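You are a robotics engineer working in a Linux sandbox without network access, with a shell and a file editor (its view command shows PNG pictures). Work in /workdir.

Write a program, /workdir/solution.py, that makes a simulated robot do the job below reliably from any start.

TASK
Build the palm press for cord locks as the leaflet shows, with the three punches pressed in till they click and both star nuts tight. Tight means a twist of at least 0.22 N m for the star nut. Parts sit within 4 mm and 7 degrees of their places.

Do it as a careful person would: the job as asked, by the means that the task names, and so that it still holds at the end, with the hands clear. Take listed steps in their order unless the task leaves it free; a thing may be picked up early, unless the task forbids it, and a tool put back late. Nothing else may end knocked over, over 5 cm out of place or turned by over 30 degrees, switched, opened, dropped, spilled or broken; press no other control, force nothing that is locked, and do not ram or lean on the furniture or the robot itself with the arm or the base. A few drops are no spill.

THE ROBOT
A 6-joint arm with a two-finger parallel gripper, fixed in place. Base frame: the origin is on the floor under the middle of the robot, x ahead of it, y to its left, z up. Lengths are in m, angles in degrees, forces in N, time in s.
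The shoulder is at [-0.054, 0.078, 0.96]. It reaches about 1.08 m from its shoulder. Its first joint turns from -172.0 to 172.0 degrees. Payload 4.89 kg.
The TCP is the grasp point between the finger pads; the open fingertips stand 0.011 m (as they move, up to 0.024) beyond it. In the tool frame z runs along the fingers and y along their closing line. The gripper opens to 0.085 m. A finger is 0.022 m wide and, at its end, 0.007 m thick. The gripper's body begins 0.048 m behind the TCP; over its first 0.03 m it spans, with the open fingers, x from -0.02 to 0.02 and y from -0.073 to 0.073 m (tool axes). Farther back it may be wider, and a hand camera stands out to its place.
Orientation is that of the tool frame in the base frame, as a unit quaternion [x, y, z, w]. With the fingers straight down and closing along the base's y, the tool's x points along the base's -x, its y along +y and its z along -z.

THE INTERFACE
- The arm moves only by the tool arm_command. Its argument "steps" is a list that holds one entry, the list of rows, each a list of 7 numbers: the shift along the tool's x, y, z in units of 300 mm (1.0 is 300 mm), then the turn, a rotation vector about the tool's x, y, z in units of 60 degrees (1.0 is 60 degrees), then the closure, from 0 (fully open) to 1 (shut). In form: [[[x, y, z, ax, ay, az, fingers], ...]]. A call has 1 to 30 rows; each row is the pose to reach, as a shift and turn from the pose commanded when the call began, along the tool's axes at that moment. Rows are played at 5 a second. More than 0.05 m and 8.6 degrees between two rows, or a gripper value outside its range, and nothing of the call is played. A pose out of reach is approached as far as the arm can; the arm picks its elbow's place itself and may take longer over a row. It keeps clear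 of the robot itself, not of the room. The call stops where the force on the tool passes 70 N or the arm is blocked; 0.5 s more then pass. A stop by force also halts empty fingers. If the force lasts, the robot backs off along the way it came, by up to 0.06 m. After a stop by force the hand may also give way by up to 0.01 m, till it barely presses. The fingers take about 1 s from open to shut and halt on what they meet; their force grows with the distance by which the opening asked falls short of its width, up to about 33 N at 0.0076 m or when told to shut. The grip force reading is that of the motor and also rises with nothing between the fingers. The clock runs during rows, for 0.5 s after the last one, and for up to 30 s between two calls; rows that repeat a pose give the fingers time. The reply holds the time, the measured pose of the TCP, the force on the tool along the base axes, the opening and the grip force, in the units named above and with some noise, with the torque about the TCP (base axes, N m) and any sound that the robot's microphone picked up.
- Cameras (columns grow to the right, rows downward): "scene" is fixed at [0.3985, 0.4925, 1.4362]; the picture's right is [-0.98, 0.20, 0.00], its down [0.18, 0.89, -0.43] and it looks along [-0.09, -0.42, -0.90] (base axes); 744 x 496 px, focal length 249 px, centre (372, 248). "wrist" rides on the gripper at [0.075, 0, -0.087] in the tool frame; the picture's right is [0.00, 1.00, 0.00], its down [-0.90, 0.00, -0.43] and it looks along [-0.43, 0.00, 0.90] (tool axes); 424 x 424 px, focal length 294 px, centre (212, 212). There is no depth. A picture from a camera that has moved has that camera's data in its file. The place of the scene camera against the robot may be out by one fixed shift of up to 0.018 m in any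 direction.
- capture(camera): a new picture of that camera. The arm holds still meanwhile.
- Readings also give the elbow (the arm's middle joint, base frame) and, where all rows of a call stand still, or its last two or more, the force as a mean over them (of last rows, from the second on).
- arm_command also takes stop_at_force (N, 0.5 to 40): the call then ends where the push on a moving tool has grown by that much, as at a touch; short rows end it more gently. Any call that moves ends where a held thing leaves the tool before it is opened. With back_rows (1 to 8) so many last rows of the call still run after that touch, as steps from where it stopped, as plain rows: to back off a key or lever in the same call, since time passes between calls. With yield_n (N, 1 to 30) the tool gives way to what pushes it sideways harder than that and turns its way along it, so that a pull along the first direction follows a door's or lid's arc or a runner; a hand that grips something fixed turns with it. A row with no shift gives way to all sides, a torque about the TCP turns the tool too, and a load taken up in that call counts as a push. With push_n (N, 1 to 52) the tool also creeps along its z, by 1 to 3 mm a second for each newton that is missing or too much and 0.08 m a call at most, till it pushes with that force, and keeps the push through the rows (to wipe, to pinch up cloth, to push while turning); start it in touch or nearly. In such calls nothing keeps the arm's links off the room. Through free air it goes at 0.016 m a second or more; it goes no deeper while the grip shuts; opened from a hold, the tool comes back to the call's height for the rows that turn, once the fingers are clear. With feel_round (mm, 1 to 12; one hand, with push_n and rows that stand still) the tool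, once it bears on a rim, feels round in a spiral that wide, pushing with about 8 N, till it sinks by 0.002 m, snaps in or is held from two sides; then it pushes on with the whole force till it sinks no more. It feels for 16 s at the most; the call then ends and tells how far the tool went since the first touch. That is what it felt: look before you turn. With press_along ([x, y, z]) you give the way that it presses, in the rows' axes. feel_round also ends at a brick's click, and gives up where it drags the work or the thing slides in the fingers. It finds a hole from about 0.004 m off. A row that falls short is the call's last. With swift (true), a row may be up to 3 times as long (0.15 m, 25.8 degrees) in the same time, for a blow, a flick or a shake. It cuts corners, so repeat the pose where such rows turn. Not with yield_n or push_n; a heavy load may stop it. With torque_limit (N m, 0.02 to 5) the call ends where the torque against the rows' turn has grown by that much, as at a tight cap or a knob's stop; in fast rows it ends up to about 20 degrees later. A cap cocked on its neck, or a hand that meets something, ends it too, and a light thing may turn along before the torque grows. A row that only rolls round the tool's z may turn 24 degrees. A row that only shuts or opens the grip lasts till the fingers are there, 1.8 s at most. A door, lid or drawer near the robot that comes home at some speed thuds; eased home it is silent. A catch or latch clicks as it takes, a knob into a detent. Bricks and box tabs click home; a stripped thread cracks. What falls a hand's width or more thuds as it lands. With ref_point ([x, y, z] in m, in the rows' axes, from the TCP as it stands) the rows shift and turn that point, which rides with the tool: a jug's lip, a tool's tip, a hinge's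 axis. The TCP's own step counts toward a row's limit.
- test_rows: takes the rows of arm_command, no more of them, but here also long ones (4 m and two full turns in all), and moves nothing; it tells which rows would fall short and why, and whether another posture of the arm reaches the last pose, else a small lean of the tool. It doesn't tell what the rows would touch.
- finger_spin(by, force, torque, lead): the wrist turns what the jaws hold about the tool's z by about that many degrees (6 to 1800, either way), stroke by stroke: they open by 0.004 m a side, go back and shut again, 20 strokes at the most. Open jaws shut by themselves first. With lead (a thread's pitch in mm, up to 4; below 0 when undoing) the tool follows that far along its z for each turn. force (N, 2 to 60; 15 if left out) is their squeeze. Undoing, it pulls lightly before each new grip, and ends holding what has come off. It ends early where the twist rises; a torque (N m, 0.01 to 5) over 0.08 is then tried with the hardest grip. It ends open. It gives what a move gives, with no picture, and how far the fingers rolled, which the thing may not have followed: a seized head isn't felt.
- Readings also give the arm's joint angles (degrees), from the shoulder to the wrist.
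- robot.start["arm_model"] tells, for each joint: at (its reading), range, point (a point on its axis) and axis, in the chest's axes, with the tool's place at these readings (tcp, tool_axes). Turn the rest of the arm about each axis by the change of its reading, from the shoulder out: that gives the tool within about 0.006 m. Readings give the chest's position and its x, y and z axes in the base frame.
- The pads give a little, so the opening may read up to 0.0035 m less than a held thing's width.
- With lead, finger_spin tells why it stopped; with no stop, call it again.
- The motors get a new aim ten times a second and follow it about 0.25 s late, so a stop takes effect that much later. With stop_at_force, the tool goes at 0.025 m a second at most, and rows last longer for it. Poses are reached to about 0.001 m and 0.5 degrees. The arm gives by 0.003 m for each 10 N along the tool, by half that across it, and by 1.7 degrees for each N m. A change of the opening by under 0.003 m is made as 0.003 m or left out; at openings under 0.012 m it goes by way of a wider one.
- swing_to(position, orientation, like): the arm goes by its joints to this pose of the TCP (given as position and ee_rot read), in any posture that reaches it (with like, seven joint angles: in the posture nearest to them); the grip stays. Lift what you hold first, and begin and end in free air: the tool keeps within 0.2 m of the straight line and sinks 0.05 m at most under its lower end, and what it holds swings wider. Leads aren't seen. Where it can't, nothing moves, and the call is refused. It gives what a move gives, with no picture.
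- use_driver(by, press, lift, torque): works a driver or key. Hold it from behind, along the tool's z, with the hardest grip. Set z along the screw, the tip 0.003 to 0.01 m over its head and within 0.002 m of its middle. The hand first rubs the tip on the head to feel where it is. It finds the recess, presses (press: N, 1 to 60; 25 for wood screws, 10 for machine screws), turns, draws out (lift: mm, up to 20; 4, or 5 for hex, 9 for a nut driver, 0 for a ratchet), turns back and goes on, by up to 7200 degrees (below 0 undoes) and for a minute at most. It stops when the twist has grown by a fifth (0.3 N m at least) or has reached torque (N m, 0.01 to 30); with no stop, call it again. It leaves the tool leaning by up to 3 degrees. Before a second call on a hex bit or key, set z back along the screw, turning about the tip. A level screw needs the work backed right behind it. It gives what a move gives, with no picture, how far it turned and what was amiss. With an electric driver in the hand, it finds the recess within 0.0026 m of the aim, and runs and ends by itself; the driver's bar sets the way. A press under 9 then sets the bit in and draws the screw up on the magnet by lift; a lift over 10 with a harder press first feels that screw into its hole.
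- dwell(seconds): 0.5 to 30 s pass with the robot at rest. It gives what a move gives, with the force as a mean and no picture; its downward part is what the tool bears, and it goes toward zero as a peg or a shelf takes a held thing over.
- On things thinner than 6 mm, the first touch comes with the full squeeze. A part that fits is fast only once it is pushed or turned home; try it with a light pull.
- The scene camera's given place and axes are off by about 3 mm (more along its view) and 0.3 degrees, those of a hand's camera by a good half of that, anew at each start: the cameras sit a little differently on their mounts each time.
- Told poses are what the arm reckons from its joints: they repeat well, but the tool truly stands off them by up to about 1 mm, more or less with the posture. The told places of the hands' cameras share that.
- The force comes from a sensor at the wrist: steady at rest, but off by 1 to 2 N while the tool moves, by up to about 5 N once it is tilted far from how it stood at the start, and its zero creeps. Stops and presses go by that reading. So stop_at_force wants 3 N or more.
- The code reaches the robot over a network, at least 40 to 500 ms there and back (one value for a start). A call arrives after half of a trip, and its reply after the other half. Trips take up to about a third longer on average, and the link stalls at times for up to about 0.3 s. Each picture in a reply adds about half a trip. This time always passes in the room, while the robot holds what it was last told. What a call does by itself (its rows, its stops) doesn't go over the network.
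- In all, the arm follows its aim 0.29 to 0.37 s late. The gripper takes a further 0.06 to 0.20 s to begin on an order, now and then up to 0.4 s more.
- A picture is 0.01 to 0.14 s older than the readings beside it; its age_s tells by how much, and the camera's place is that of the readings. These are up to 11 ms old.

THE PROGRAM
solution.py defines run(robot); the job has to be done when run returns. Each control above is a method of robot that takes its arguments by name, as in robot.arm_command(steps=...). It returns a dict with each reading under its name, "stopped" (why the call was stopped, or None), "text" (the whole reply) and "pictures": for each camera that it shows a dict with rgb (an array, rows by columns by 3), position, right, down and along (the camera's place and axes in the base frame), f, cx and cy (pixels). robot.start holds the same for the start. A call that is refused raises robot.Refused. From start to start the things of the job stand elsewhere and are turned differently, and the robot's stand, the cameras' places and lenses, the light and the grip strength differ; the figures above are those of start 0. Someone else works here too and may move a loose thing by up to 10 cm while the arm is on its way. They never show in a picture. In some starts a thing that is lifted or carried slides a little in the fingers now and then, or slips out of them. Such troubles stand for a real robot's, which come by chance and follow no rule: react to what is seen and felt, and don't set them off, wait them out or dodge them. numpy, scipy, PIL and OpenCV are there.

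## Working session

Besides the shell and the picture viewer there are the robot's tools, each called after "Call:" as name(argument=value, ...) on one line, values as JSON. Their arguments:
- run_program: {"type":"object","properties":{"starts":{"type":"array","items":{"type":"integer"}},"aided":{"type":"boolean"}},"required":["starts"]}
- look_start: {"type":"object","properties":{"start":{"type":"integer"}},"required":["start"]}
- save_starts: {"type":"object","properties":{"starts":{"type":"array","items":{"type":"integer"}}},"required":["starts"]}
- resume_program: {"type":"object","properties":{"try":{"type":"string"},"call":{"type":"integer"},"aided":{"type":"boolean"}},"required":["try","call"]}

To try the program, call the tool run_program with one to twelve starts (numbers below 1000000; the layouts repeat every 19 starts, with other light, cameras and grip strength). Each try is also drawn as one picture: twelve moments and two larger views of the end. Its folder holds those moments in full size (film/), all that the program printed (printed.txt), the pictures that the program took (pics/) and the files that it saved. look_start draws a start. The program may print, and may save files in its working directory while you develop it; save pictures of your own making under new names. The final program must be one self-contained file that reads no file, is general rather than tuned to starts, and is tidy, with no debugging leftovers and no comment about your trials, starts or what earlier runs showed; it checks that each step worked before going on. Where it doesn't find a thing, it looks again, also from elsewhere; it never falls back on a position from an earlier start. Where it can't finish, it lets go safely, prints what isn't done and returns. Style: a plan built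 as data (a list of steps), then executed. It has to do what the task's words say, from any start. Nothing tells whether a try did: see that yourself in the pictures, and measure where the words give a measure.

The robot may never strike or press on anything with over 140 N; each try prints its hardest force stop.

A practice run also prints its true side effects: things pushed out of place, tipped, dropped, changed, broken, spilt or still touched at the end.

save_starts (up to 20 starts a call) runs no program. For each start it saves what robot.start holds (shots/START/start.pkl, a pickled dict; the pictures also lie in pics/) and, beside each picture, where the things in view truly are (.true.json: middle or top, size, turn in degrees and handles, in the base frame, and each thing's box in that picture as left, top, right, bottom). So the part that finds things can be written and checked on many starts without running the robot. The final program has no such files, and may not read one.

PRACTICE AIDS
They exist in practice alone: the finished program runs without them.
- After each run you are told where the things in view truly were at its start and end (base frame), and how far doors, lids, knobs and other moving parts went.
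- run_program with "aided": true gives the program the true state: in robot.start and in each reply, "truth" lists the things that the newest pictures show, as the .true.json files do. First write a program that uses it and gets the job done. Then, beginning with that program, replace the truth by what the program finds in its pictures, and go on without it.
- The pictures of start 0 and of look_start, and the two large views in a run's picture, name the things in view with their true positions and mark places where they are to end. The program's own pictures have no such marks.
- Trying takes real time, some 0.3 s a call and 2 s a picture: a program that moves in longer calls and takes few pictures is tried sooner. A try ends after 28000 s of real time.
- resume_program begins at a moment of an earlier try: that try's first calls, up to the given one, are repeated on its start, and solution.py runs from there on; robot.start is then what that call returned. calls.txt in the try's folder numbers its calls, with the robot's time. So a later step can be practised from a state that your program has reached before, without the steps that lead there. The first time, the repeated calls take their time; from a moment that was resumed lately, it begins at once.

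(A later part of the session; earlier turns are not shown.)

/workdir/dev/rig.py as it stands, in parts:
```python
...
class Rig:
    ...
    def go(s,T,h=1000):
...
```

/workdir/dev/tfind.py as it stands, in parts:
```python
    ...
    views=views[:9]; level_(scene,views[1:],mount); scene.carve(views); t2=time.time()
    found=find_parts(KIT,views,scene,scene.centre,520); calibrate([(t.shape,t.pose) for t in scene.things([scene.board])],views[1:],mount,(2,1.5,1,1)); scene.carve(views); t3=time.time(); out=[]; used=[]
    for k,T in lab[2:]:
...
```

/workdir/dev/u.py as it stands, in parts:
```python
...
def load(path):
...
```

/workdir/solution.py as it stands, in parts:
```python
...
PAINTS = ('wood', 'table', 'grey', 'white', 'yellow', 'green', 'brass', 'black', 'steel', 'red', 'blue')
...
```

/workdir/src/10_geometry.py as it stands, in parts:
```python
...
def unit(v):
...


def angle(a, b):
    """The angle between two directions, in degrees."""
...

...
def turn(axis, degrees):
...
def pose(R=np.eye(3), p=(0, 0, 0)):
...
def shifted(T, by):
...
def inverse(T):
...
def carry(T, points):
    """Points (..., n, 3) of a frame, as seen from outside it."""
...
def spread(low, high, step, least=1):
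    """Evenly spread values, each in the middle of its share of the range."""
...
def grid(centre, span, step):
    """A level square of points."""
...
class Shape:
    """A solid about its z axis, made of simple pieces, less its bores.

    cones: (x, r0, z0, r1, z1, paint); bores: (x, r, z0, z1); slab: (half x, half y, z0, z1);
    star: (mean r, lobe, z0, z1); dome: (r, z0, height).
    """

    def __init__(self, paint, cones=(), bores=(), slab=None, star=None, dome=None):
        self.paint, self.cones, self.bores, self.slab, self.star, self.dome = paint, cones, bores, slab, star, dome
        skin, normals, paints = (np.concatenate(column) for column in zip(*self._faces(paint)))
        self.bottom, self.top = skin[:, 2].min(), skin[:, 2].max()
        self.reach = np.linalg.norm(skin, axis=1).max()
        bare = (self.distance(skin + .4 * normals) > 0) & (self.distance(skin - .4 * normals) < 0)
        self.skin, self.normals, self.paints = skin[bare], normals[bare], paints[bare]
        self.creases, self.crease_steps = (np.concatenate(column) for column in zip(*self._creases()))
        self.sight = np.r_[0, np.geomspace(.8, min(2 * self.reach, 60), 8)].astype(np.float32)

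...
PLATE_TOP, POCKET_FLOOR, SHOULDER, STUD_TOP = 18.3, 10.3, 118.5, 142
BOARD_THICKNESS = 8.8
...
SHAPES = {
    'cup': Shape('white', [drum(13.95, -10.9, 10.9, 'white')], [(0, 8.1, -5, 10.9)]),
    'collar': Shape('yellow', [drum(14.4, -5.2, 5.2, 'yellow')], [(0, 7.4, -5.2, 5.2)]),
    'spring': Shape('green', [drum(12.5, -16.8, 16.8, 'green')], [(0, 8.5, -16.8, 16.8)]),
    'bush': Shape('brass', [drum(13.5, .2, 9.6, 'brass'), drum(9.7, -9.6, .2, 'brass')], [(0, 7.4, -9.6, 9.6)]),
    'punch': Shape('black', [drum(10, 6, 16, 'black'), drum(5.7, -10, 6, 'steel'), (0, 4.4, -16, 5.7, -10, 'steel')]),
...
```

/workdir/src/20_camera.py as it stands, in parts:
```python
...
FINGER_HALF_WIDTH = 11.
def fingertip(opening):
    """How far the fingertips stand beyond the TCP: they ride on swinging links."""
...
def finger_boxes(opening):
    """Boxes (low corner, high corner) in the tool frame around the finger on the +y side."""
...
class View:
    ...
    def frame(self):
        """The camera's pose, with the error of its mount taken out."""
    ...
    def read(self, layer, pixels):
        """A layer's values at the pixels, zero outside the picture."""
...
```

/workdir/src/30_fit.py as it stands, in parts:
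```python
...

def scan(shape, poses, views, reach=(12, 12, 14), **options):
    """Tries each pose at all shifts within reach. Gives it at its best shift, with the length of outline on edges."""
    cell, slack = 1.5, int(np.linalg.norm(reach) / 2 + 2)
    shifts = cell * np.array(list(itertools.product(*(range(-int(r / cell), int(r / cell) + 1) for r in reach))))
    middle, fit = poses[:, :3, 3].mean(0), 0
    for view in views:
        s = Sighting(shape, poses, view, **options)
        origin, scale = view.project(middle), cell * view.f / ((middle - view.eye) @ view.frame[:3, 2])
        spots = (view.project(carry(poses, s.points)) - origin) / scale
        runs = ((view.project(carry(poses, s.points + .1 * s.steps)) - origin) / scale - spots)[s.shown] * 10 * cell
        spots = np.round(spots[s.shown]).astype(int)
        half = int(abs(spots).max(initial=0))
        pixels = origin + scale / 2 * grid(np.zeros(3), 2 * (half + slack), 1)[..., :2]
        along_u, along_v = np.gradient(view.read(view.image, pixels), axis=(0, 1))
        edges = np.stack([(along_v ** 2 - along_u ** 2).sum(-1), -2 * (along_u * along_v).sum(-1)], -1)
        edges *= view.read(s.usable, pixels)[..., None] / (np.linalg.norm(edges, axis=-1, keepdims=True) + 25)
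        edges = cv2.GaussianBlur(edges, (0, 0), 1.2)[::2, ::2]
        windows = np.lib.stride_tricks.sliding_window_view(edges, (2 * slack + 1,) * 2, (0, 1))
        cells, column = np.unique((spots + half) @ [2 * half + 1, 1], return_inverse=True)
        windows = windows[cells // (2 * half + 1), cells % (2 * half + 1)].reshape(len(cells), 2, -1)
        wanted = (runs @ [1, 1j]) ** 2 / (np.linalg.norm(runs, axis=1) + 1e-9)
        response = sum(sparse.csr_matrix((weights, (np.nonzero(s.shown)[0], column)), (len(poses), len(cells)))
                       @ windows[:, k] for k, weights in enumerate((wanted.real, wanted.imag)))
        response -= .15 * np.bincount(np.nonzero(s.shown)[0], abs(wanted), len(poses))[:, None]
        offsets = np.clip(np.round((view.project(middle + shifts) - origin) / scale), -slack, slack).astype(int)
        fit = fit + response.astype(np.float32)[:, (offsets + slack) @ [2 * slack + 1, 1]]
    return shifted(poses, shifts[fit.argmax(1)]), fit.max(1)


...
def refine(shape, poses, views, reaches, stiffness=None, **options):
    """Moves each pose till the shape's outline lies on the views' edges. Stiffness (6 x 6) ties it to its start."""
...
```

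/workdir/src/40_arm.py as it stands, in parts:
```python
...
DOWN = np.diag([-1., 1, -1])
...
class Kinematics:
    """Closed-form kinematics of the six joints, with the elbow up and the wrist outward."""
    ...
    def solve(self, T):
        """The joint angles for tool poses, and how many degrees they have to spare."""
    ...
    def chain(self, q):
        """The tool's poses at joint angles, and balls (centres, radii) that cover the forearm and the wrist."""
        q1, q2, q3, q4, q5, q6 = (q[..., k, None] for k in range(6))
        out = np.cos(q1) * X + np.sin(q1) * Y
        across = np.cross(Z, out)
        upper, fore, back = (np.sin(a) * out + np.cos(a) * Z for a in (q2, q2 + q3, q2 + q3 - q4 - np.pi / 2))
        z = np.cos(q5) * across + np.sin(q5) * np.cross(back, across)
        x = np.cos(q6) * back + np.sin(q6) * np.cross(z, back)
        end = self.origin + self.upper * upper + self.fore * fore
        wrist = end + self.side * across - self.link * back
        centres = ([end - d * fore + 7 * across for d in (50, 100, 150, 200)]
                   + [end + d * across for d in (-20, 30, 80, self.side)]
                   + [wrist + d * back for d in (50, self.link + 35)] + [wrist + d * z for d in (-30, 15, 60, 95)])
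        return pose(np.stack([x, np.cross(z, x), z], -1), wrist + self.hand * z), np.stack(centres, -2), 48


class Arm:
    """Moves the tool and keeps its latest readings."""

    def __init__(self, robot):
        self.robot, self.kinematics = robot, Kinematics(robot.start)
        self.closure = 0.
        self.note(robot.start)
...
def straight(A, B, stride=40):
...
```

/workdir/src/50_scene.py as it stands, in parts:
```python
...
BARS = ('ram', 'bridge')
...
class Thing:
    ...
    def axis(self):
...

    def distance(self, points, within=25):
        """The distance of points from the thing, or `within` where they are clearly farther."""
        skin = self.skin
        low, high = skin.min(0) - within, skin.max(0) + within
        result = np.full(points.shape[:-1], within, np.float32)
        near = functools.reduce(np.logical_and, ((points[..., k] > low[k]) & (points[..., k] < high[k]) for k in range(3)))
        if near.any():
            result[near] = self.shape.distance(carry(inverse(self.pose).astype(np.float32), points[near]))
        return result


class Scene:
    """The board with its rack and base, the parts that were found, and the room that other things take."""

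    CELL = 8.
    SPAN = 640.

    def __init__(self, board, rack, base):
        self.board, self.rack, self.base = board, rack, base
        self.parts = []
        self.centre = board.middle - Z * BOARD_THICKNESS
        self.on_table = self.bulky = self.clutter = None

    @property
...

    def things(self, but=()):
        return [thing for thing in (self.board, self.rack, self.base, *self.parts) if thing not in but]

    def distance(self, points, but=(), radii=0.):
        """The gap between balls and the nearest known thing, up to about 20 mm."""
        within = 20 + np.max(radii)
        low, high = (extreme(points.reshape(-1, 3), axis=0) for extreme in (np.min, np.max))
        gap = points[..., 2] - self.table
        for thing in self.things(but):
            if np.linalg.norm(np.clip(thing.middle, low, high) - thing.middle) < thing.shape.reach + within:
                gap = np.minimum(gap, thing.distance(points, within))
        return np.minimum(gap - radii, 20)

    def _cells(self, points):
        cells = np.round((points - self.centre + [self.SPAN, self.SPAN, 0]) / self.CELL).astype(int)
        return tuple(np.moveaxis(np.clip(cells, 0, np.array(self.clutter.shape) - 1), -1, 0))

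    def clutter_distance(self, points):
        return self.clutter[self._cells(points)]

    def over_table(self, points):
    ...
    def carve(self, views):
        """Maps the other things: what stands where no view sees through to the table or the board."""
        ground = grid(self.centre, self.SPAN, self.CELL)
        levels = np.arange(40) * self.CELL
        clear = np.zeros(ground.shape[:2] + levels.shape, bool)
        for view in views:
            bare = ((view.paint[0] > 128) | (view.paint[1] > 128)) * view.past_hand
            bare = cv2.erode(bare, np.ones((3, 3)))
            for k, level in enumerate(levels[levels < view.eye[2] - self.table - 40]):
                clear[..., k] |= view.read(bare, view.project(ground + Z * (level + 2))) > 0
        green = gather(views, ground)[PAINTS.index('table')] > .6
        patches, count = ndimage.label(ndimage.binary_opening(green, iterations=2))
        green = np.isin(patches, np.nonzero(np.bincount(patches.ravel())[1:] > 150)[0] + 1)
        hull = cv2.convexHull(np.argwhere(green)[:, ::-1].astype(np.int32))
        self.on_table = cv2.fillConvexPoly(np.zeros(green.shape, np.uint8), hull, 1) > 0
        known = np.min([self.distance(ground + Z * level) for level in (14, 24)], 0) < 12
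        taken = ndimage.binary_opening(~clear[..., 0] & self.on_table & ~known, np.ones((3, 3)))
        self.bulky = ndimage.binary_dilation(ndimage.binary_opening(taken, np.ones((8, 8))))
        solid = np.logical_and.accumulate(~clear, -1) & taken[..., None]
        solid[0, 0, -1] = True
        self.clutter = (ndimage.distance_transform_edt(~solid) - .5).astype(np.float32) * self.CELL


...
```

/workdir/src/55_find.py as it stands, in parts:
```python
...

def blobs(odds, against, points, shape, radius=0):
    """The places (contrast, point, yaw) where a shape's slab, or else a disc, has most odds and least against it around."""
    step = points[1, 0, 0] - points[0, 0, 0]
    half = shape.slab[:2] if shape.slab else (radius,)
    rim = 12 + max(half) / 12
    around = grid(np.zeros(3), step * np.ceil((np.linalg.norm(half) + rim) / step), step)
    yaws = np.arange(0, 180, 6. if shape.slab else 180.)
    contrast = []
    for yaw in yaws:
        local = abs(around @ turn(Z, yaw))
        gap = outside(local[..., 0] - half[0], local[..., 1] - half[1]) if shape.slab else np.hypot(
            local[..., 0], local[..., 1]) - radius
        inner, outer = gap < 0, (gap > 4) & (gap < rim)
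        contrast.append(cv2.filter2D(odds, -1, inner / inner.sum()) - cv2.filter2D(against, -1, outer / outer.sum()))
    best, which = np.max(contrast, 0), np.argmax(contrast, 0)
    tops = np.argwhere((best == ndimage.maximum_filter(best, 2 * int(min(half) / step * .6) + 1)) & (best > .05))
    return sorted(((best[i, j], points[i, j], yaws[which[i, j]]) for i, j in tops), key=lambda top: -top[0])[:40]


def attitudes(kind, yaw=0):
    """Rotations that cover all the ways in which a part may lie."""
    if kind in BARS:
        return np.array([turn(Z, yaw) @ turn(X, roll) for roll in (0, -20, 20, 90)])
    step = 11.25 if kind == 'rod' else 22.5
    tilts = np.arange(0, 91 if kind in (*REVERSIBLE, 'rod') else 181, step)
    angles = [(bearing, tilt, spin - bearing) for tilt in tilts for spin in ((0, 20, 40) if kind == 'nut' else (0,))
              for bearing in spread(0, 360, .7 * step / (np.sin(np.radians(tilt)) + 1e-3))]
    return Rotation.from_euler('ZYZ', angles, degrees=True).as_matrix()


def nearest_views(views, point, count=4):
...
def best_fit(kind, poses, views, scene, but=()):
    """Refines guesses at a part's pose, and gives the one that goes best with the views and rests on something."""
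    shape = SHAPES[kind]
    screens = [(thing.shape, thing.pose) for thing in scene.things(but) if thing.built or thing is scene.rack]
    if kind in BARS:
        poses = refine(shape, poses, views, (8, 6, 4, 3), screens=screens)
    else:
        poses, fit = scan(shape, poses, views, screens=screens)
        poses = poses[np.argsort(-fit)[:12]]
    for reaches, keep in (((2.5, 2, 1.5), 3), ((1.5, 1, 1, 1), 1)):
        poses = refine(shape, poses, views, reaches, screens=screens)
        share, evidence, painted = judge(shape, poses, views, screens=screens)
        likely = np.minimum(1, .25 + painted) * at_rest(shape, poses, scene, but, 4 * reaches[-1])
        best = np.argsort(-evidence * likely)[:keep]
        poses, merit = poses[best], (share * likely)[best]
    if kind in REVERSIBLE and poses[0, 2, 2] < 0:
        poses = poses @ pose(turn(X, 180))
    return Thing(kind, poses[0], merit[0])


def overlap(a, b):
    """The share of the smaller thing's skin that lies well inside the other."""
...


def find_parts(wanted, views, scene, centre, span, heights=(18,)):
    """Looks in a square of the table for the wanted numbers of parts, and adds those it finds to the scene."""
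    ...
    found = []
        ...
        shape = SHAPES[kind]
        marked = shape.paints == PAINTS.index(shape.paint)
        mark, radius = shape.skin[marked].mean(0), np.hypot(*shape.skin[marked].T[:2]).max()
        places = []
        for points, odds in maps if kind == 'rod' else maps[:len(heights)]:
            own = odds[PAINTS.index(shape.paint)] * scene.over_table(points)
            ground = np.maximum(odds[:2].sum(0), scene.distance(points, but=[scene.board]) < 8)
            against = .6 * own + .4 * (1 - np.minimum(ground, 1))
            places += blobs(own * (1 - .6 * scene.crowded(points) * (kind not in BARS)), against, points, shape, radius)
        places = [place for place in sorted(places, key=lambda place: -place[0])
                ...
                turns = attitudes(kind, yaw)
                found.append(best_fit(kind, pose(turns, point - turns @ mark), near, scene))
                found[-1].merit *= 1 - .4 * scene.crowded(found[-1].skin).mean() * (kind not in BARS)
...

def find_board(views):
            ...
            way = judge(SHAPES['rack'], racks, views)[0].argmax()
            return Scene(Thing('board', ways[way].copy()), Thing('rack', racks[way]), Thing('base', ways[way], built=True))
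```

```bash
cd /workdir && python3 - <<'E'
s=open('src/55_find.py').read()
s=s.replace('''        return np.array([turn(Z, yaw) @ turn(X, roll) for roll in (0, -20, 20, 90)])
''','''        angles = itertools.product(yaw + np.array([-2.4, -.8, .8, 2.4]), (-4, 0, 4), (-22, -11, 0, 11, 22, 90))
        return Rotation.from_euler('ZYX', list(angles), degrees=True).as_matrix()
''')
s=s.replace('''    if kind in BARS:
        poses = refine(shape, poses, views, (8, 6, 4, 3), screens=screens)
    else:
        poses, fit = scan(shape, poses, views, screens=screens)
        poses = poses[np.argsort(-fit)[:12]]
''','''    poses, fit = scan(shape, poses, views, screens=screens)
    poses = poses[np.argsort(-fit)[:12]]
''')
s=s.replace("heights=(18,)","heights=(20,)")
s=s.replace('''    screens = [(thing.shape, thing.pose) for thing in scene.things(but) if thing.built or thing is scene.rack]
''','''    screens = scene.screens(but)
''')
s=s.replace("scene.distance(points, but=[scene.board]) < 8","nearest(scene.things(), points) < 8")
s=s.replace('''def overlap(''','''def refit(part, views, scene):
    """The best fit of a part's kind about where the part is thought to be."""
    shape = part.shape
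    turns = attitudes(part.kind, np.degrees(np.arctan2(part.pose[1, 0], part.pose[0, 0])))
    return best_fit(part.kind, pose(turns, carry(part.pose, shape.mark[None]) - turns @ shape.mark), views, scene, [part])


def overlap(''')
s=s.replace('''        marked = shape.paints == PAINTS.index(shape.paint)
        mark, radius = shape.skin[marked].mean(0), np.hypot(*shape.skin[marked].T[:2]).max()
''','').replace("against, points, shape, radius)","against, points, shape)").replace("turns @ mark","turns @ shape.mark").replace("def blobs(odds, against, points, shape, radius=0):","def blobs(odds, against, points, shape):").replace("else (radius,)","else (shape.radius,)").replace("local[..., 1]) - radius","local[..., 1]) - shape.radius")
open('src/55_find.py','w').write(s)
s=open('src/30_fit.py').read()
s=s.replace("reach=(12, 12, 14)","reach=(12, 12, 18)")
open('src/30_fit.py','w').write(s)
s=open('src/10_geometry.py').read()
s=s.replace("        self.creases, self.crease_steps =","        self.radius = np.hypot(*skin.T[:2]).max()\n        self.mark = self.skin[self.paints == PAINTS.index(paint)].mean(0) * Z\n        self.creases, self.crease_steps =")
s=s.replace("star: (mean r, lobe, z0, z1); dome: (r, z0, height).\n","star: (mean r, lobe, z0, z1); dome: (r, z0, height). The mark is the middle of what has the main paint.\n")
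open('src/10_geometry.py','w').write(s)
s=open('src/50_scene.py').read()
old=s[s.index("    def distance(self, points, within=25)"):s.index("class Scene:")]
s=s.replace(old,'''    def distance(self, points, within=25):
        """The distance of points from the thing, or `within` where they are clearly farther."""
        skin = self.skin
        low, high = skin.min(0) - within, skin.max(0) + within
        result = np.full(points.shape[:-1], within, np.float32)
        near = np.logical_and.reduce([(points[..., k] > low[k]) & (points[..., k] < high[k]) for k in range(3)])
        if near.any():
            result[near] = self.shape.distance(carry(inverse(self.pose).astype(np.float32), points[near]))
        return result


def nearest(things, points, radii=0.):
    """The gap between balls and the nearest of the things, up to 20 mm."""
    within = 20 + np.max(radii)
    low, high = points.reshape(-1, 3).min(0), points.reshape(-1, 3).max(0)
    gap = np.full(points.shape[:-1], within, np.float32)
    for thing in things:
        if np.linalg.norm(np.clip(thing.middle, low, high) - thing.middle) < thing.shape.reach + within:
            gap = np.minimum(gap, thing.distance(points, within))
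    return np.minimum(gap - radii, 20)


''')
old=s[s.index("    def things(self, but=()):"):s.index("    def _cells(")]
s=s.replace(old,'''    def things(self, but=()):
        return [thing for thing in (self.rack, self.base, *self.parts) if thing not in but]

    def screens(self, but=()):
        return [(thing.shape, thing.pose) for thing in self.things(but) if thing.built]

    def ground(self, points, radii=0.):
        """The gap between balls and the table or the board."""
        return np.minimum(points[..., 2] - radii - self.table, nearest([self.board], points, radii))

    def distance(self, points, but=()):
        return np.minimum(self.ground(points), nearest(self.things(but), points))

''')
s=s.replace("known = np.min([self.distance(ground + Z * level) for level in (14, 24)], 0) < 12","known = np.min([nearest([self.board, *self.things()], ground + Z * level) for level in (8, 22)], 0) < 12")
s=s.replace("        self.clutter = (ndimage.distance_transform_edt(~solid) - .5).astype(np.float32) * self.CELL","        beyond, within = (ndimage.distance_transform_edt(cells).astype(np.float32) for cells in (~solid, solid))\n        self.clutter = self.CELL * (beyond - within + solid - .5)")
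s=s.replace('''        return self.clutter[self._cells(points)]''','''        above = np.maximum(points[..., 2] - self.table - self.CELL * self.clutter.shape[2], 0)
        return np.maximum(self.clutter[self._cells(points)], np.where(above > 0, above, -np.inf))''')
open('src/50_scene.py','w').write(s)
s=open('src/55_find.py').read()
s=s.replace("Thing('rack', racks[way])","Thing('rack', racks[way], built=True)")
open('src/55_find.py','w').write(s)
s=open('dev/tfind.py').read()
s=s.replace("scene.things([scene.board])],views[1:],mount,(2,1.5,1,1));","scene.things() if t.merit>.5],views[1:],mount,(2,1.5,1,1))\n    for p in scene.parts:\n        vs=nearest_views(views,p.middle)\n        if len(vs)>1: q=refit(p,vs,scene); p.pose,p.merit=q.pose,q.merit\n   ")
open('dev/tfind.py','w').write(s)
E
cat > src/60_plan.py <<'E'


# ---------------------------------------------------------------- planning moves and grasps

@dataclass(frozen=True)
class Seat:
    """How a kind of part goes in, as heights of the part's underside above the board."""
    home: float
    rims: tuple
    caught: float


RAM_TOP, BRIDGE_TOP = 77, SHOULDER + 11.6

# A part comes down past its rims to its home. Once it is caught, it slides home by itself when let go.
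SEATS = {
    'cup': Seat(POCKET_FLOOR, (PLATE_TOP,), PLATE_TOP - 4.5),
    'collar': Seat(PLATE_TOP, (STUD_TOP, SHOULDER), SHOULDER - 14),
    'spring': Seat(30.2, (STUD_TOP, SHOULDER), SHOULDER - 14),
    'ram': Seat(RAM_TOP - 11.6, (STUD_TOP, SHOULDER), RAM_TOP - 6),
    'bush': Seat(RAM_TOP - 9.8, (STUD_TOP, SHOULDER, RAM_TOP), SHOULDER - 20),
    'punch': Seat(RAM_TOP - 22, (RAM_TOP,), RAM_TOP - 9),
    'bridge': Seat(SHOULDER, (STUD_TOP,), SHOULDER + 9),
    'nut': Seat(BRIDGE_TOP, (STUD_TOP,), STUD_TOP - 2.5),
    'rod': Seat(RAM_TOP + 10, (BRIDGE_TOP,), BRIDGE_TOP - 18),
}

# Where each kind can be gripped: (width, lower end, upper end) along its axis.
GRIPS = {
    'cup': [(27.9, -10.9, 10.9)], 'collar': [(28.8, -5.2, 5.2)], 'spring': [(25, -16.8, 16.8)],
    'bush': [(27, .2, 9.6), (19.4, -9.6, .2)], 'punch': [(20, 6, 16)], 'nut': [(35, -3, 8)], 'rod': [(38, 22.5, 34)],
    'ram': [(38, -5.8, 5.8)], 'bridge': [(30, -5.8, 5.8)],
}
LYING_TILT = {'punch': 78.5, 'rod': 79.}
HOVER = 32.


@functools.lru_cache(None)
def hand_balls(opening):
    """Balls (centres, radii) in the tool frame that fill out the gripper and its camera."""
    tip, *links = finger_boxes(opening)
    sided = [(*tip, 0, 4.4)] + [(*box, r, 1.4 * r) for box, r in zip(links, (3.5, 6, 8, 9.5))]
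    single = [((-56, -22, -128), (-28, 22, -82), 11, 14), ((62, -18, -120), (98, 18, -85), 11, 14),
              ((35, -10, -118), (66, 10, -96), 10, 14), ((-40, -40, -170), (40, 40, -80), 40, 12)]
    balls = []
    for count, (low, high, r, step) in enumerate(sided + single):
        lines = [np.linspace(a + r, b - r, int(np.ceil(max(b - a - 2 * r, 0) / step)) + 1) for a, b in zip(low, high)]
        for side in (1, -1) if count < len(sided) else (1,):
            balls += [(x, side * y, z, r) for x, y, z in itertools.product(*lines)]
    balls = np.array(balls, np.float32)
    return balls[:, :3], balls[:, 3]


@dataclass
class Hold:
    """A way to grip a part: the tool's pose in the part's frame."""
    tool: np.ndarray
    width: float
    cost: float


@functools.lru_cache(None)
def holds(kind):
    """The ways to grip a kind of part across its axis, each to be tried at several bearings about that axis."""
    found = []
    slants = (0, 12, 24, 36) if kind in BARS else (0, 15, 30, 38, 45, 52, 60, 75, 90, 105, 120, 135, 150, 165, 180)
    for (width, low, high), slant in itertools.product(GRIPS[kind], sorted({*slants, *(-s for s in slants[1:-1])})):
        R = turn(Y, slant) @ DOWN
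        line = np.linspace(low, high, 41)[:, None] * Z - Z * (low + high) / 2
        asides = (0, -22, 22, -45, 45) if kind in BARS else (0, -3.5, 3.5, -7, 7)
        for aside, depth in itertools.product(asides, (-10, -6, -3, 0, 1.5, 3, 5, 8, 12)):
            middle = np.array([0 if kind in BARS else aside, 0, fingertip(width) - depth])
            x, _, z = (line @ R + middle).T
            on_pad = (abs(x) < FINGER_HALF_WIDTH - .7) & (z < fingertip(width) - .7) & (z > fingertip(width) - 34)
            contact = on_pad.mean() * (high - low)
            tool = pose(R, Z * (low + high) / 2 + X * aside * (kind in BARS) - R @ middle)
            centres, radii = hand_balls(round(width + 3))
            if contact > 3.9 and (SHAPES[kind].distance(carry(tool, centres)) - radii).min() > .9:
                cost = max(0, min(high - low, 14) - contact) ** 2 / 14 + abs(aside) / (15 if kind in BARS else 10)
                found.append(Hold(tool, width, cost + .3 * (slant > 0) + 2 * (width < GRIPS[kind][0][0])))
    return found


def end_holds(kind):
    """The ways to grip a round part by its two ends, for where its sides are hemmed in."""
    shape = SHAPES[kind]
    width, R = shape.top - shape.bottom, np.c_[Y, Z, X]
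    return [Hold(pose(R, -R @ [aside, 0, fingertip(width) - depth]), width, 5 + abs(aside) / 4)
            for aside, depth in itertools.product((0, -4, 4, -7, 7), (2, 4, 7))] if width < 40 and not shape.slab else []


def bearings(kind):
    """The turns about its own axis that leave a part the same to the fingers."""
    return pose(turn(Z, np.arange(0, 360, 180 if kind in BARS else 60 if kind == 'nut' else 15)))


def pinch(gap, least, ample):
    """The cost of a narrow gap."""
    return np.where(gap < least, np.inf, 4 * (np.maximum(ample - gap, 0) / (ample - least)) ** 2)


@dataclass
class Berth:
    """Where a part may be put: its poses, each with a cost, and how much higher it may be let go."""
    poses: np.ndarray
    costs: np.ndarray
    rises: np.ndarray
    entry: float
    most_slant: float = 62.


@dataclass
class Move:
    """How to take a part and where it is bound for."""
    cost: float
    hold: Hold
    tool: np.ndarray
    opening: float
    berth: Berth


class Planner:
    def __init__(self, scene, kinematics):
        self.scene, self.kinematics = scene, kinematics

    def gaps(self, tools, opening, but=(), load=None):
        """For each tool pose, the least gap of the hand, arm and load to the ground, to known things, to other things."""
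        centres, radii = hand_balls(round(opening))
        if load is not None:
            centres, radii = np.r_[centres, load], np.r_[radii, np.zeros(len(load))]
        _, links, thickness = self.kinematics.chain(self.kinematics.solve(tools)[0])
        scene, found = self.scene, []
        for points, r in ((carry(tools, centres).astype(np.float32), radii), (links, thickness)):
            found.append([scene.ground(points, r).min(-1), nearest(scene.things(but), points, r).min(-1),
                          (scene.clutter_distance(points) - r).min(-1)])
        return np.min(found, 0)

    def crowding(self, tools, opening, but=()):
        ground, known, other = self.gaps(tools, opening, but)
        return .4 * pinch(ground, 1, 3.5) + pinch(known, 1.2, 6) + .4 * np.maximum(12 - other, 0)

    def strain(self, tools):
        """The cost of a posture: leaning, and being near the end of a joint's range."""
        lean = angle(tools[..., :3, 2], -Z)
        spare = np.minimum(*(self.kinematics.solve(shifted(tools, Z * rise))[1] for rise in (0, HOVER + 10)))
        return np.where(lean > 66, np.inf, (lean / 42) ** 2 + (np.maximum(lean - 45, 0) / 9) ** 2) + .3 * pinch(spare, 0, 10)

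    def raised(self, tool, height):
        """A pose above the tool, drawn in toward the robot as far as its reach demands."""
        inward = unit((self.kinematics.origin - tool[:3, 3]) * [1, 1, 0])
        tries = shifted(tool, Z * max(height - tool[2, 3], 0) + inward * np.arange(0, 241, 20)[:, None])
        return tries[(self.kinematics.solve(tries)[1] > -1).argmax()]

    def route(self, start, goal, opening, but=(), load=None):
        """Rows from start to goal: up, across by the joints and down, no higher than what is in the way demands."""
        best = -np.inf, None
        for height in (0, *np.arange(max(start[2, 3], goal[2, 3]), self.scene.table + 560, 25)):
            a, b = (self.raised(end, height) for end in (start, goal))
            legs = straight(start, a, 8), self.kinematics.sweep(a, b, 14, 4), straight(b, goal, 8)
            up, across, down = (self.gaps(leg, opening, but, load).min(0) for leg in legs)
            room = min(across.min() - 14, up.min() - min(up[0] - 1, 1), down.min() - min(down[-1] - 1, 1))
            if room > best[0] + .5 or room > 0:
                best = room, (a, b)
            if room > 0:
                break
        a, b = best[1]
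        rows = list(self.kinematics.sweep(a, b, 44, 7.5))
        if gaps(start, a)[0] > 1:
            rows = [*straight(start, a), a, *rows]
        return [*rows, b, *straight(b, goal, 30)] if gaps(b, goal)[0] > 1 else rows

    def viewpoint(self, target, distance, camera, here, opening, toward=Z, apart=(), facing=None, but=()):
        """A tool pose that shows the target, best from `toward`, and not from near any direction in `apart`."""
        leans = [(bearing, lean) for lean in range(0, 51, 10) for bearing in spread(0, 360, 600 / (lean + 1e-3))]
        turns = Rotation.from_euler('ZYZ', [(bearing, lean, roll - bearing) for bearing, lean in leans
                                            for roll in range(0, 360, 20)], degrees=True).as_matrix() @ DOWN
        back = -turns @ camera[:3, :3] @ unit(Z - Y * .17)
        farther = np.array([1, 1.25, 1.55])[:, None]
        tools = pose(turns, target + (distance * farther)[..., None] * back - turns @ camera[:3, 3])
        cost = (angle(back, toward) / 14) ** 2 + sum((np.maximum(50 - angle(back, other), 0) / 8) ** 2 for other in apart)
        if facing is not None:
            cost = cost + (angle(turns[:, :, 0] * [1, 1, 0], facing) / 30) ** 2
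        travel = np.linalg.norm(self.kinematics.solve(tools)[0] - self.kinematics.solve(here)[0], axis=-1)
        cost = (cost + 9 * (farther - 1) + self.strain(tools) + .3 * travel).ravel()
        tools, best = tools.reshape(-1, 4, 4), (np.inf, None)
        for batch in np.argsort(cost)[:2400].reshape(-1, 60):
            if cost[batch[0]] >= best[0]:
                break
            eyes = carry(tools[batch], camera[None, :3, 3])
            sight = target + unit(eyes - target) * np.arange(20, 160, 7)[:, None]
            hidden = nearest(self.scene.things(but), sight).min(1)
            total = cost[batch] + pinch(self.gaps(tools[batch], opening).min(0), 10, 18) + np.clip(9 - hidden, 0, 12)
            best = min(best, (total.min(), tools[batch[total.argmin()]]), key=lambda option: option[0])
        return best[1]

    def take(self, part, hold, limit):
        """The best way (cost, tool, opening) to get a hold on a part where it lies."""
        tools = part.pose @ bearings(part.kind) @ hold.tool
        strain, best = self.strain(tools), (limit, None, None)
        for margin, extra in ((10, 0), (5, 2.5)):
            cost = strain + extra
            for rise, opening in ((0, hold.width + margin), (0, hold.width), (12, hold.width + margin),
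                                  (HOVER, hold.width + margin), (70, hold.width + margin)):
                open_ = cost < best[0]
                if open_.any():
                    here = self.crowding(shifted(tools[open_], Z * rise), opening, [part])
                    cost[open_] = np.maximum(cost[open_], strain[open_] + extra + here)
            if cost.min() < best[0]:
                best = cost.min(), tools[cost.argmin()], hold.width + margin
        return best

    def leave(self, part, grip, width, berth, limit=np.inf):
        """The best way (cost, part's pose, how much higher it is let go) to put down a part held at `grip`."""
        tools = berth.poses @ inverse(grip)
        strain = berth.costs + np.maximum(*(self.strain(shifted(tools, Z * rise)) for rise in (berth.rises[0], berth.entry)))
        strain[angle(tools[:, :3, 2], -Z) > berth.most_slant] = np.inf
        crowding, best = np.zeros(len(tools)), (limit, None, None)
        for rise in (*np.arange(berth.entry + 36, berth.rises[-1] + 6, -12), *berth.rises[::-1]):
            open_ = strain + crowding < best[0]
            if not open_.any():
                break
            for opening in (width + 8, width) if rise in berth.rises else (width + 8,):
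                here = self.crowding(shifted(tools[open_], Z * rise), opening, [part])
                crowding[open_] = np.maximum(crowding[open_], here)
            cost = np.where(open_, strain + crowding + rise / 40, np.inf)
            if rise in berth.rises and cost.min() < best[0]:
                best = cost.min(), berth.poses[cost.argmin()], rise
        return best

    def move(self, part, berth, options, limit):
        """The cheapest move of a part to a berth by one of the holds, if there is any under the limit."""
        tools = np.array([hold.tool for hold in options])[:, None]
        taking = self.strain(part.pose @ bearings(part.kind) @ tools).min(1)
        leaving = (self.strain(berth.poses @ tools) + berth.costs).min(1)
        bounds = taking + leaving + [hold.cost for hold in options]
        best = None
        for k in np.argsort(bounds):
            if bounds[k] >= limit - .3:
                break
            hold = options[k]
            cost, tool, opening = self.take(part, hold, limit - hold.cost - leaving[k])
            if tool is not None:
                rest, place, _ = self.leave(part, inverse(hold.tool), hold.width, berth, limit - hold.cost - cost)
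                if place is not None:
                    limit = hold.cost + cost + rest
                    best = Move(limit, hold, tool, opening, berth)
        return best

    def seat(self, kind, home):
        """The berth of a part in the press."""
        seat = SEATS[kind]
        turns = pose(turn(Z, np.arange(0, 360, 180 if kind in BARS else 15)))
        drop = seat.caught - seat.home
        rises = np.array([drop - 1.]) if kind == 'nut' else np.linspace(0, drop - 1, int(np.clip(drop / 2.5, 2, 9)))
        return Berth(home @ turns, np.zeros(len(turns)), rises, seat.rims[0] - seat.home, 3 if kind == 'nut' else 62)

    def free_spots(self, part, count=3):
        """Level places with room around them and well within reach, as (cost, point)."""
        scene = self.scene
        points = grid(scene.centre, 400, 20).reshape(-1, 3)
        on_board = scene.board.distance(points + Z * 4) < 0
        points[on_board, 2] += BOARD_THICKNESS
        compass = turn(Z, np.arange(0, 360, 30)) @ X
        size = min(part.shape.reach, 48)
        near, far = (points[:, None] + compass * r + Z * 8 for r in (size + 8, size + 40))
        level = abs(scene.ground(near) - 8).max(1) < 1
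        level &= scene.over_table(far).all(1) & (scene.clutter_distance(far).min(1) > 20)
        things = scene.things([part])
        level &= (nearest(things, near).min(1) > 8) & (nearest(things, points + Z * 8) > 15)
        radius = np.linalg.norm((points - self.kinematics.origin)[:, :2], axis=1)
        cost = (abs(radius - 620) / 160) ** 2 + (20 - nearest(things, far).mean(1)) / 3 + .7 * ~on_board
        cost += np.maximum(220 - np.linalg.norm(points - scene.centre, axis=1), 0) / 60
        cost = np.where(level, cost + np.linalg.norm(points - part.middle, axis=1) / 500, np.inf)
        spots = []
        while len(spots) < count and np.isfinite(cost.min()):
            spots.append((cost.min(), points[cost.argmin()]))
            cost[np.linalg.norm(points - spots[-1][1], axis=1) < 70] = np.inf
        return spots

    def rest(self, part, lying):
        """A berth on free ground, where the part stands as it is built in, or lies with its top toward the robot."""
        kind, poses, costs = part.kind, [], []
        for (cost, spot), yaw in itertools.product(self.free_spots(part), range(0, 360, 30)):
            outward = unit((spot - self.kinematics.origin) * [1, 1, 0])
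            for roll in range(0, 360, 60 if kind == 'nut' else 30) if lying else (0,):
                R = turn(Z, yaw) @ turn(Y, LYING_TILT.get(kind, 90) * lying) @ turn(Z, roll)
                if not lying or angle(R[:, 2], -outward) < 100:
                    poses.append(pose(R, spot - Z * (part.shape.creases @ R[2]).min()))
                    costs.append(.3 * cost + lying * (angle(R[:, 2], -outward) / 70) ** 2)
        return Berth(np.array(poses), np.array(costs), np.array([0., 1.5]), 0) if poses else None

    def plan(self, part, home):
        """The best next move for a part: straight into the press, or to where it can be gripped afresh."""
        kind = part.kind
        best = self.move(part, self.seat(kind, home), holds(kind), 30)
        detours = [(False, 7)] * (kind not in LYING_TILT) + [(True, 11)] * (kind not in BARS)
        for lying, extra in detours:
            limit = best.cost - extra if best else 40
            berth = self.rest(part, lying) if limit > 1 else None
            move = berth and self.move(part, berth, holds(kind) + end_holds(kind) * lying, limit)
            if move:
                best = move
                best.cost += extra
        return best
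E
python3 - <<'E'
s=open('/workdir/src/40_arm.py').read()
s=s.replace('''np.stack(centres, -2), 48
''','''np.stack(centres, -2), 48

    def sweep(self, start, goal, stride, degrees):
        """Tool poses on the way of an even turn of the joints."""
        a, b = self.solve(start)[0], self.solve(goal)[0]
        fine = self.chain(a + (b - a) * np.linspace(0, 1, 41)[:, None])[0]
        count = int(np.ceil(40 * max(step.max() / most for step, most in zip(gaps(fine[1:], fine[:-1]), (stride, degrees)))))
        return np.array([*self.chain(a + (b - a) * np.arange(1, count)[:, None] / max(count, 1))[0], goal])
''')
open('/workdir/src/40_arm.py','w').write(s)
E
cat > dev/tplan.py <<'E'
from lib import *
kin=Kinematics(pickle.load(open('../shots/3/start.pkl','rb')))
AT={'cup':(0,-40,40),'collar':(-78,78),'spring':(-78,78),'ram':(0,),'bush':(-78,78),'punch':(0,-40,40),'bridge':(0,),'nut':(-78,78),'rod':(0,)}
for s in map(int,sys.argv[1:]):
    sc=pickle.load(open(f'scene{s}.pkl','rb')); lab,_=pickle.load(open(f'lab{s}.pkl','rb')); pl=Planner(sc,kin); out=[]; t0=time.time()
    for k,T in lab[2:]:
        p=min((p for p in sc.parts if p.kind==k),key=lambda p:np.linalg.norm(p.middle-T[:3,3])); p.pose=T
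    for p in sc.parts:
        g=sc.distance(carry(p.pose,np.r_[p.shape.skin,p.shape.creases]),[p]).min(); p.pose=shifted(p.pose,-Z*g*(abs(g)<3))
    for k,ats in AT.items():
        for at in ats:
            p=[p for p in sc.parts if p.kind==k and not p.built][0]; home=sc.base.pose@pose(p=[at,0,SEATS[k].home-SHAPES[k].bottom]); txt=f'{k}{angle(p.axis,Z):.0f}'; note=False
            for n in range(4):
                t=time.time(); m=pl.plan(p,home)
                if m is None: txt+=' NONE'; note=True; break
                c,place,rise=pl.leave(p,inverse(m.hold.tool),m.hold.width,m.berth); seat=m.berth.entry>0
                txt+=f' {"S" if seat else "P%.0f"%angle(place[:3,2],Z)} c{m.cost:.0f} l{angle(m.tool[:3,2],-Z):.0f}/{angle((place@m.hold.tool)[:3,2],-Z):.0f}'+(f' r{rise:.0f}' if s==34 else '')+(' narrow' if m.opening-m.hold.width<6 else '')+(f' {time.time()-t:.0f}s' if time.time()-t>4 else ''); p.pose=place
                note|=m.cost>7 or not seat or s==34
                if seat: break
            p.pose=home; p.built=True
            if note: out.append(txt)
    print(s%19,f'{time.time()-t0:.0f}s','; '.join(out),flush=True)
E
cd dev; export OMP_NUM_THREADS=1 OPENBLAS_NUM_THREADS=1; python3 tfind.py 19 20 21 23 24 25 26 27 28 29 > o1.txt 2>&1 & python3 tfind.py 22 30 31 32 33 34 35 36 37 > o2.txt 2>&1; wait; cat o1.txt o2.txt | sed 's/e0 \[[^]]*\] //; s/dm \[[^]]*\] //'; timeout 200 python3 tplan.py 34 22
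```

```text
19 1+1+30s 17 false 0.37 cup 
20 1+1+27s 17 false 0.26 bush 
21 1+1+26s 17 false 0.24 bridge 
23 1+1+27s 17 false 0.36 bush 
24 1+1+30s 17 false 0.30 bush 
25 1+1+27s 17 false 0.32 bush 
26 1+1+28s 17 false 0.27 nut 
27 1+1+24s 17 false 0.27 bush punch t79 d3.7 a10 m0.45
28 1+1+28s 17 false 0.43 cup cup t90 d0.6 a180 m0.80
29 1+1+29s 17 false 0.20 bridge cup t89 d1.4 a179 m0.70
22 1+1+30s 17 false 0.21 bridge collar t1 d0.9 a10 m0.81
30 1+1+24s 17 false 0.25 cup MISS punch t79 [772. 212. 750.] [('nut', 0.15), ('punch', 0.41)]; +punch m0.41
31 1+0+25s 17 false 0.26 bush collar t4 d3.3 a3 m0.76; rod t82 d1.2 a10 m0.56
32 1+1+28s 17 false 0.23 nut cup t26 d1.3 a0 m0.31; collar t1 d1.4 a4 m0.37; punch t79 d3.3 a8 m0.49
33 1+1+30s 17 false 0.47 cup bush t88 d1.9 a55 m0.37
34 1+1+29s 17 false 0.25 bridge 
35 1+1+29s 17 false 0.34 cup cup t88 d2.9 a179 m0.66; spring t88 d10.1 a54 m0.47; rod t1 d3.3 a1 m0.74
36 1+1+28s 17 false 0.30 bush 
37 1+1+29s 17 false 0.35 punch punch t81 d10.2 a73 m0.37
15 48s cup1 S c1 l1/0 r2; cup1 S c2 l1/0 r2; cup1 S c2 l1/0 r2; collar1 S c3 l1/0 r64; collar2 S c3 l2/0 r64; spring0 S c1 l0/0 r37 8s; spring2 S c1 l2/0 r37 8s; ram2 S c1 l2/0 r0; bush1 S c0 l1/0 r11; bush89 NONE; punch78 S c6 l30/52 r12 5s; punch78 NONE; punch78 NONE; bridge4 S c0 l4/0 r0; nut0 S c0 l0/0 r8; nut2 S c0 l2/0 r8; rod0 S c1 l0/0 r0
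3 53s punch79 S c7 l27/52; punch79 P78 c13 l11/11 6s S c6 l42/38; punch79 P78 c12 l15/3 S c6 l19/60
```

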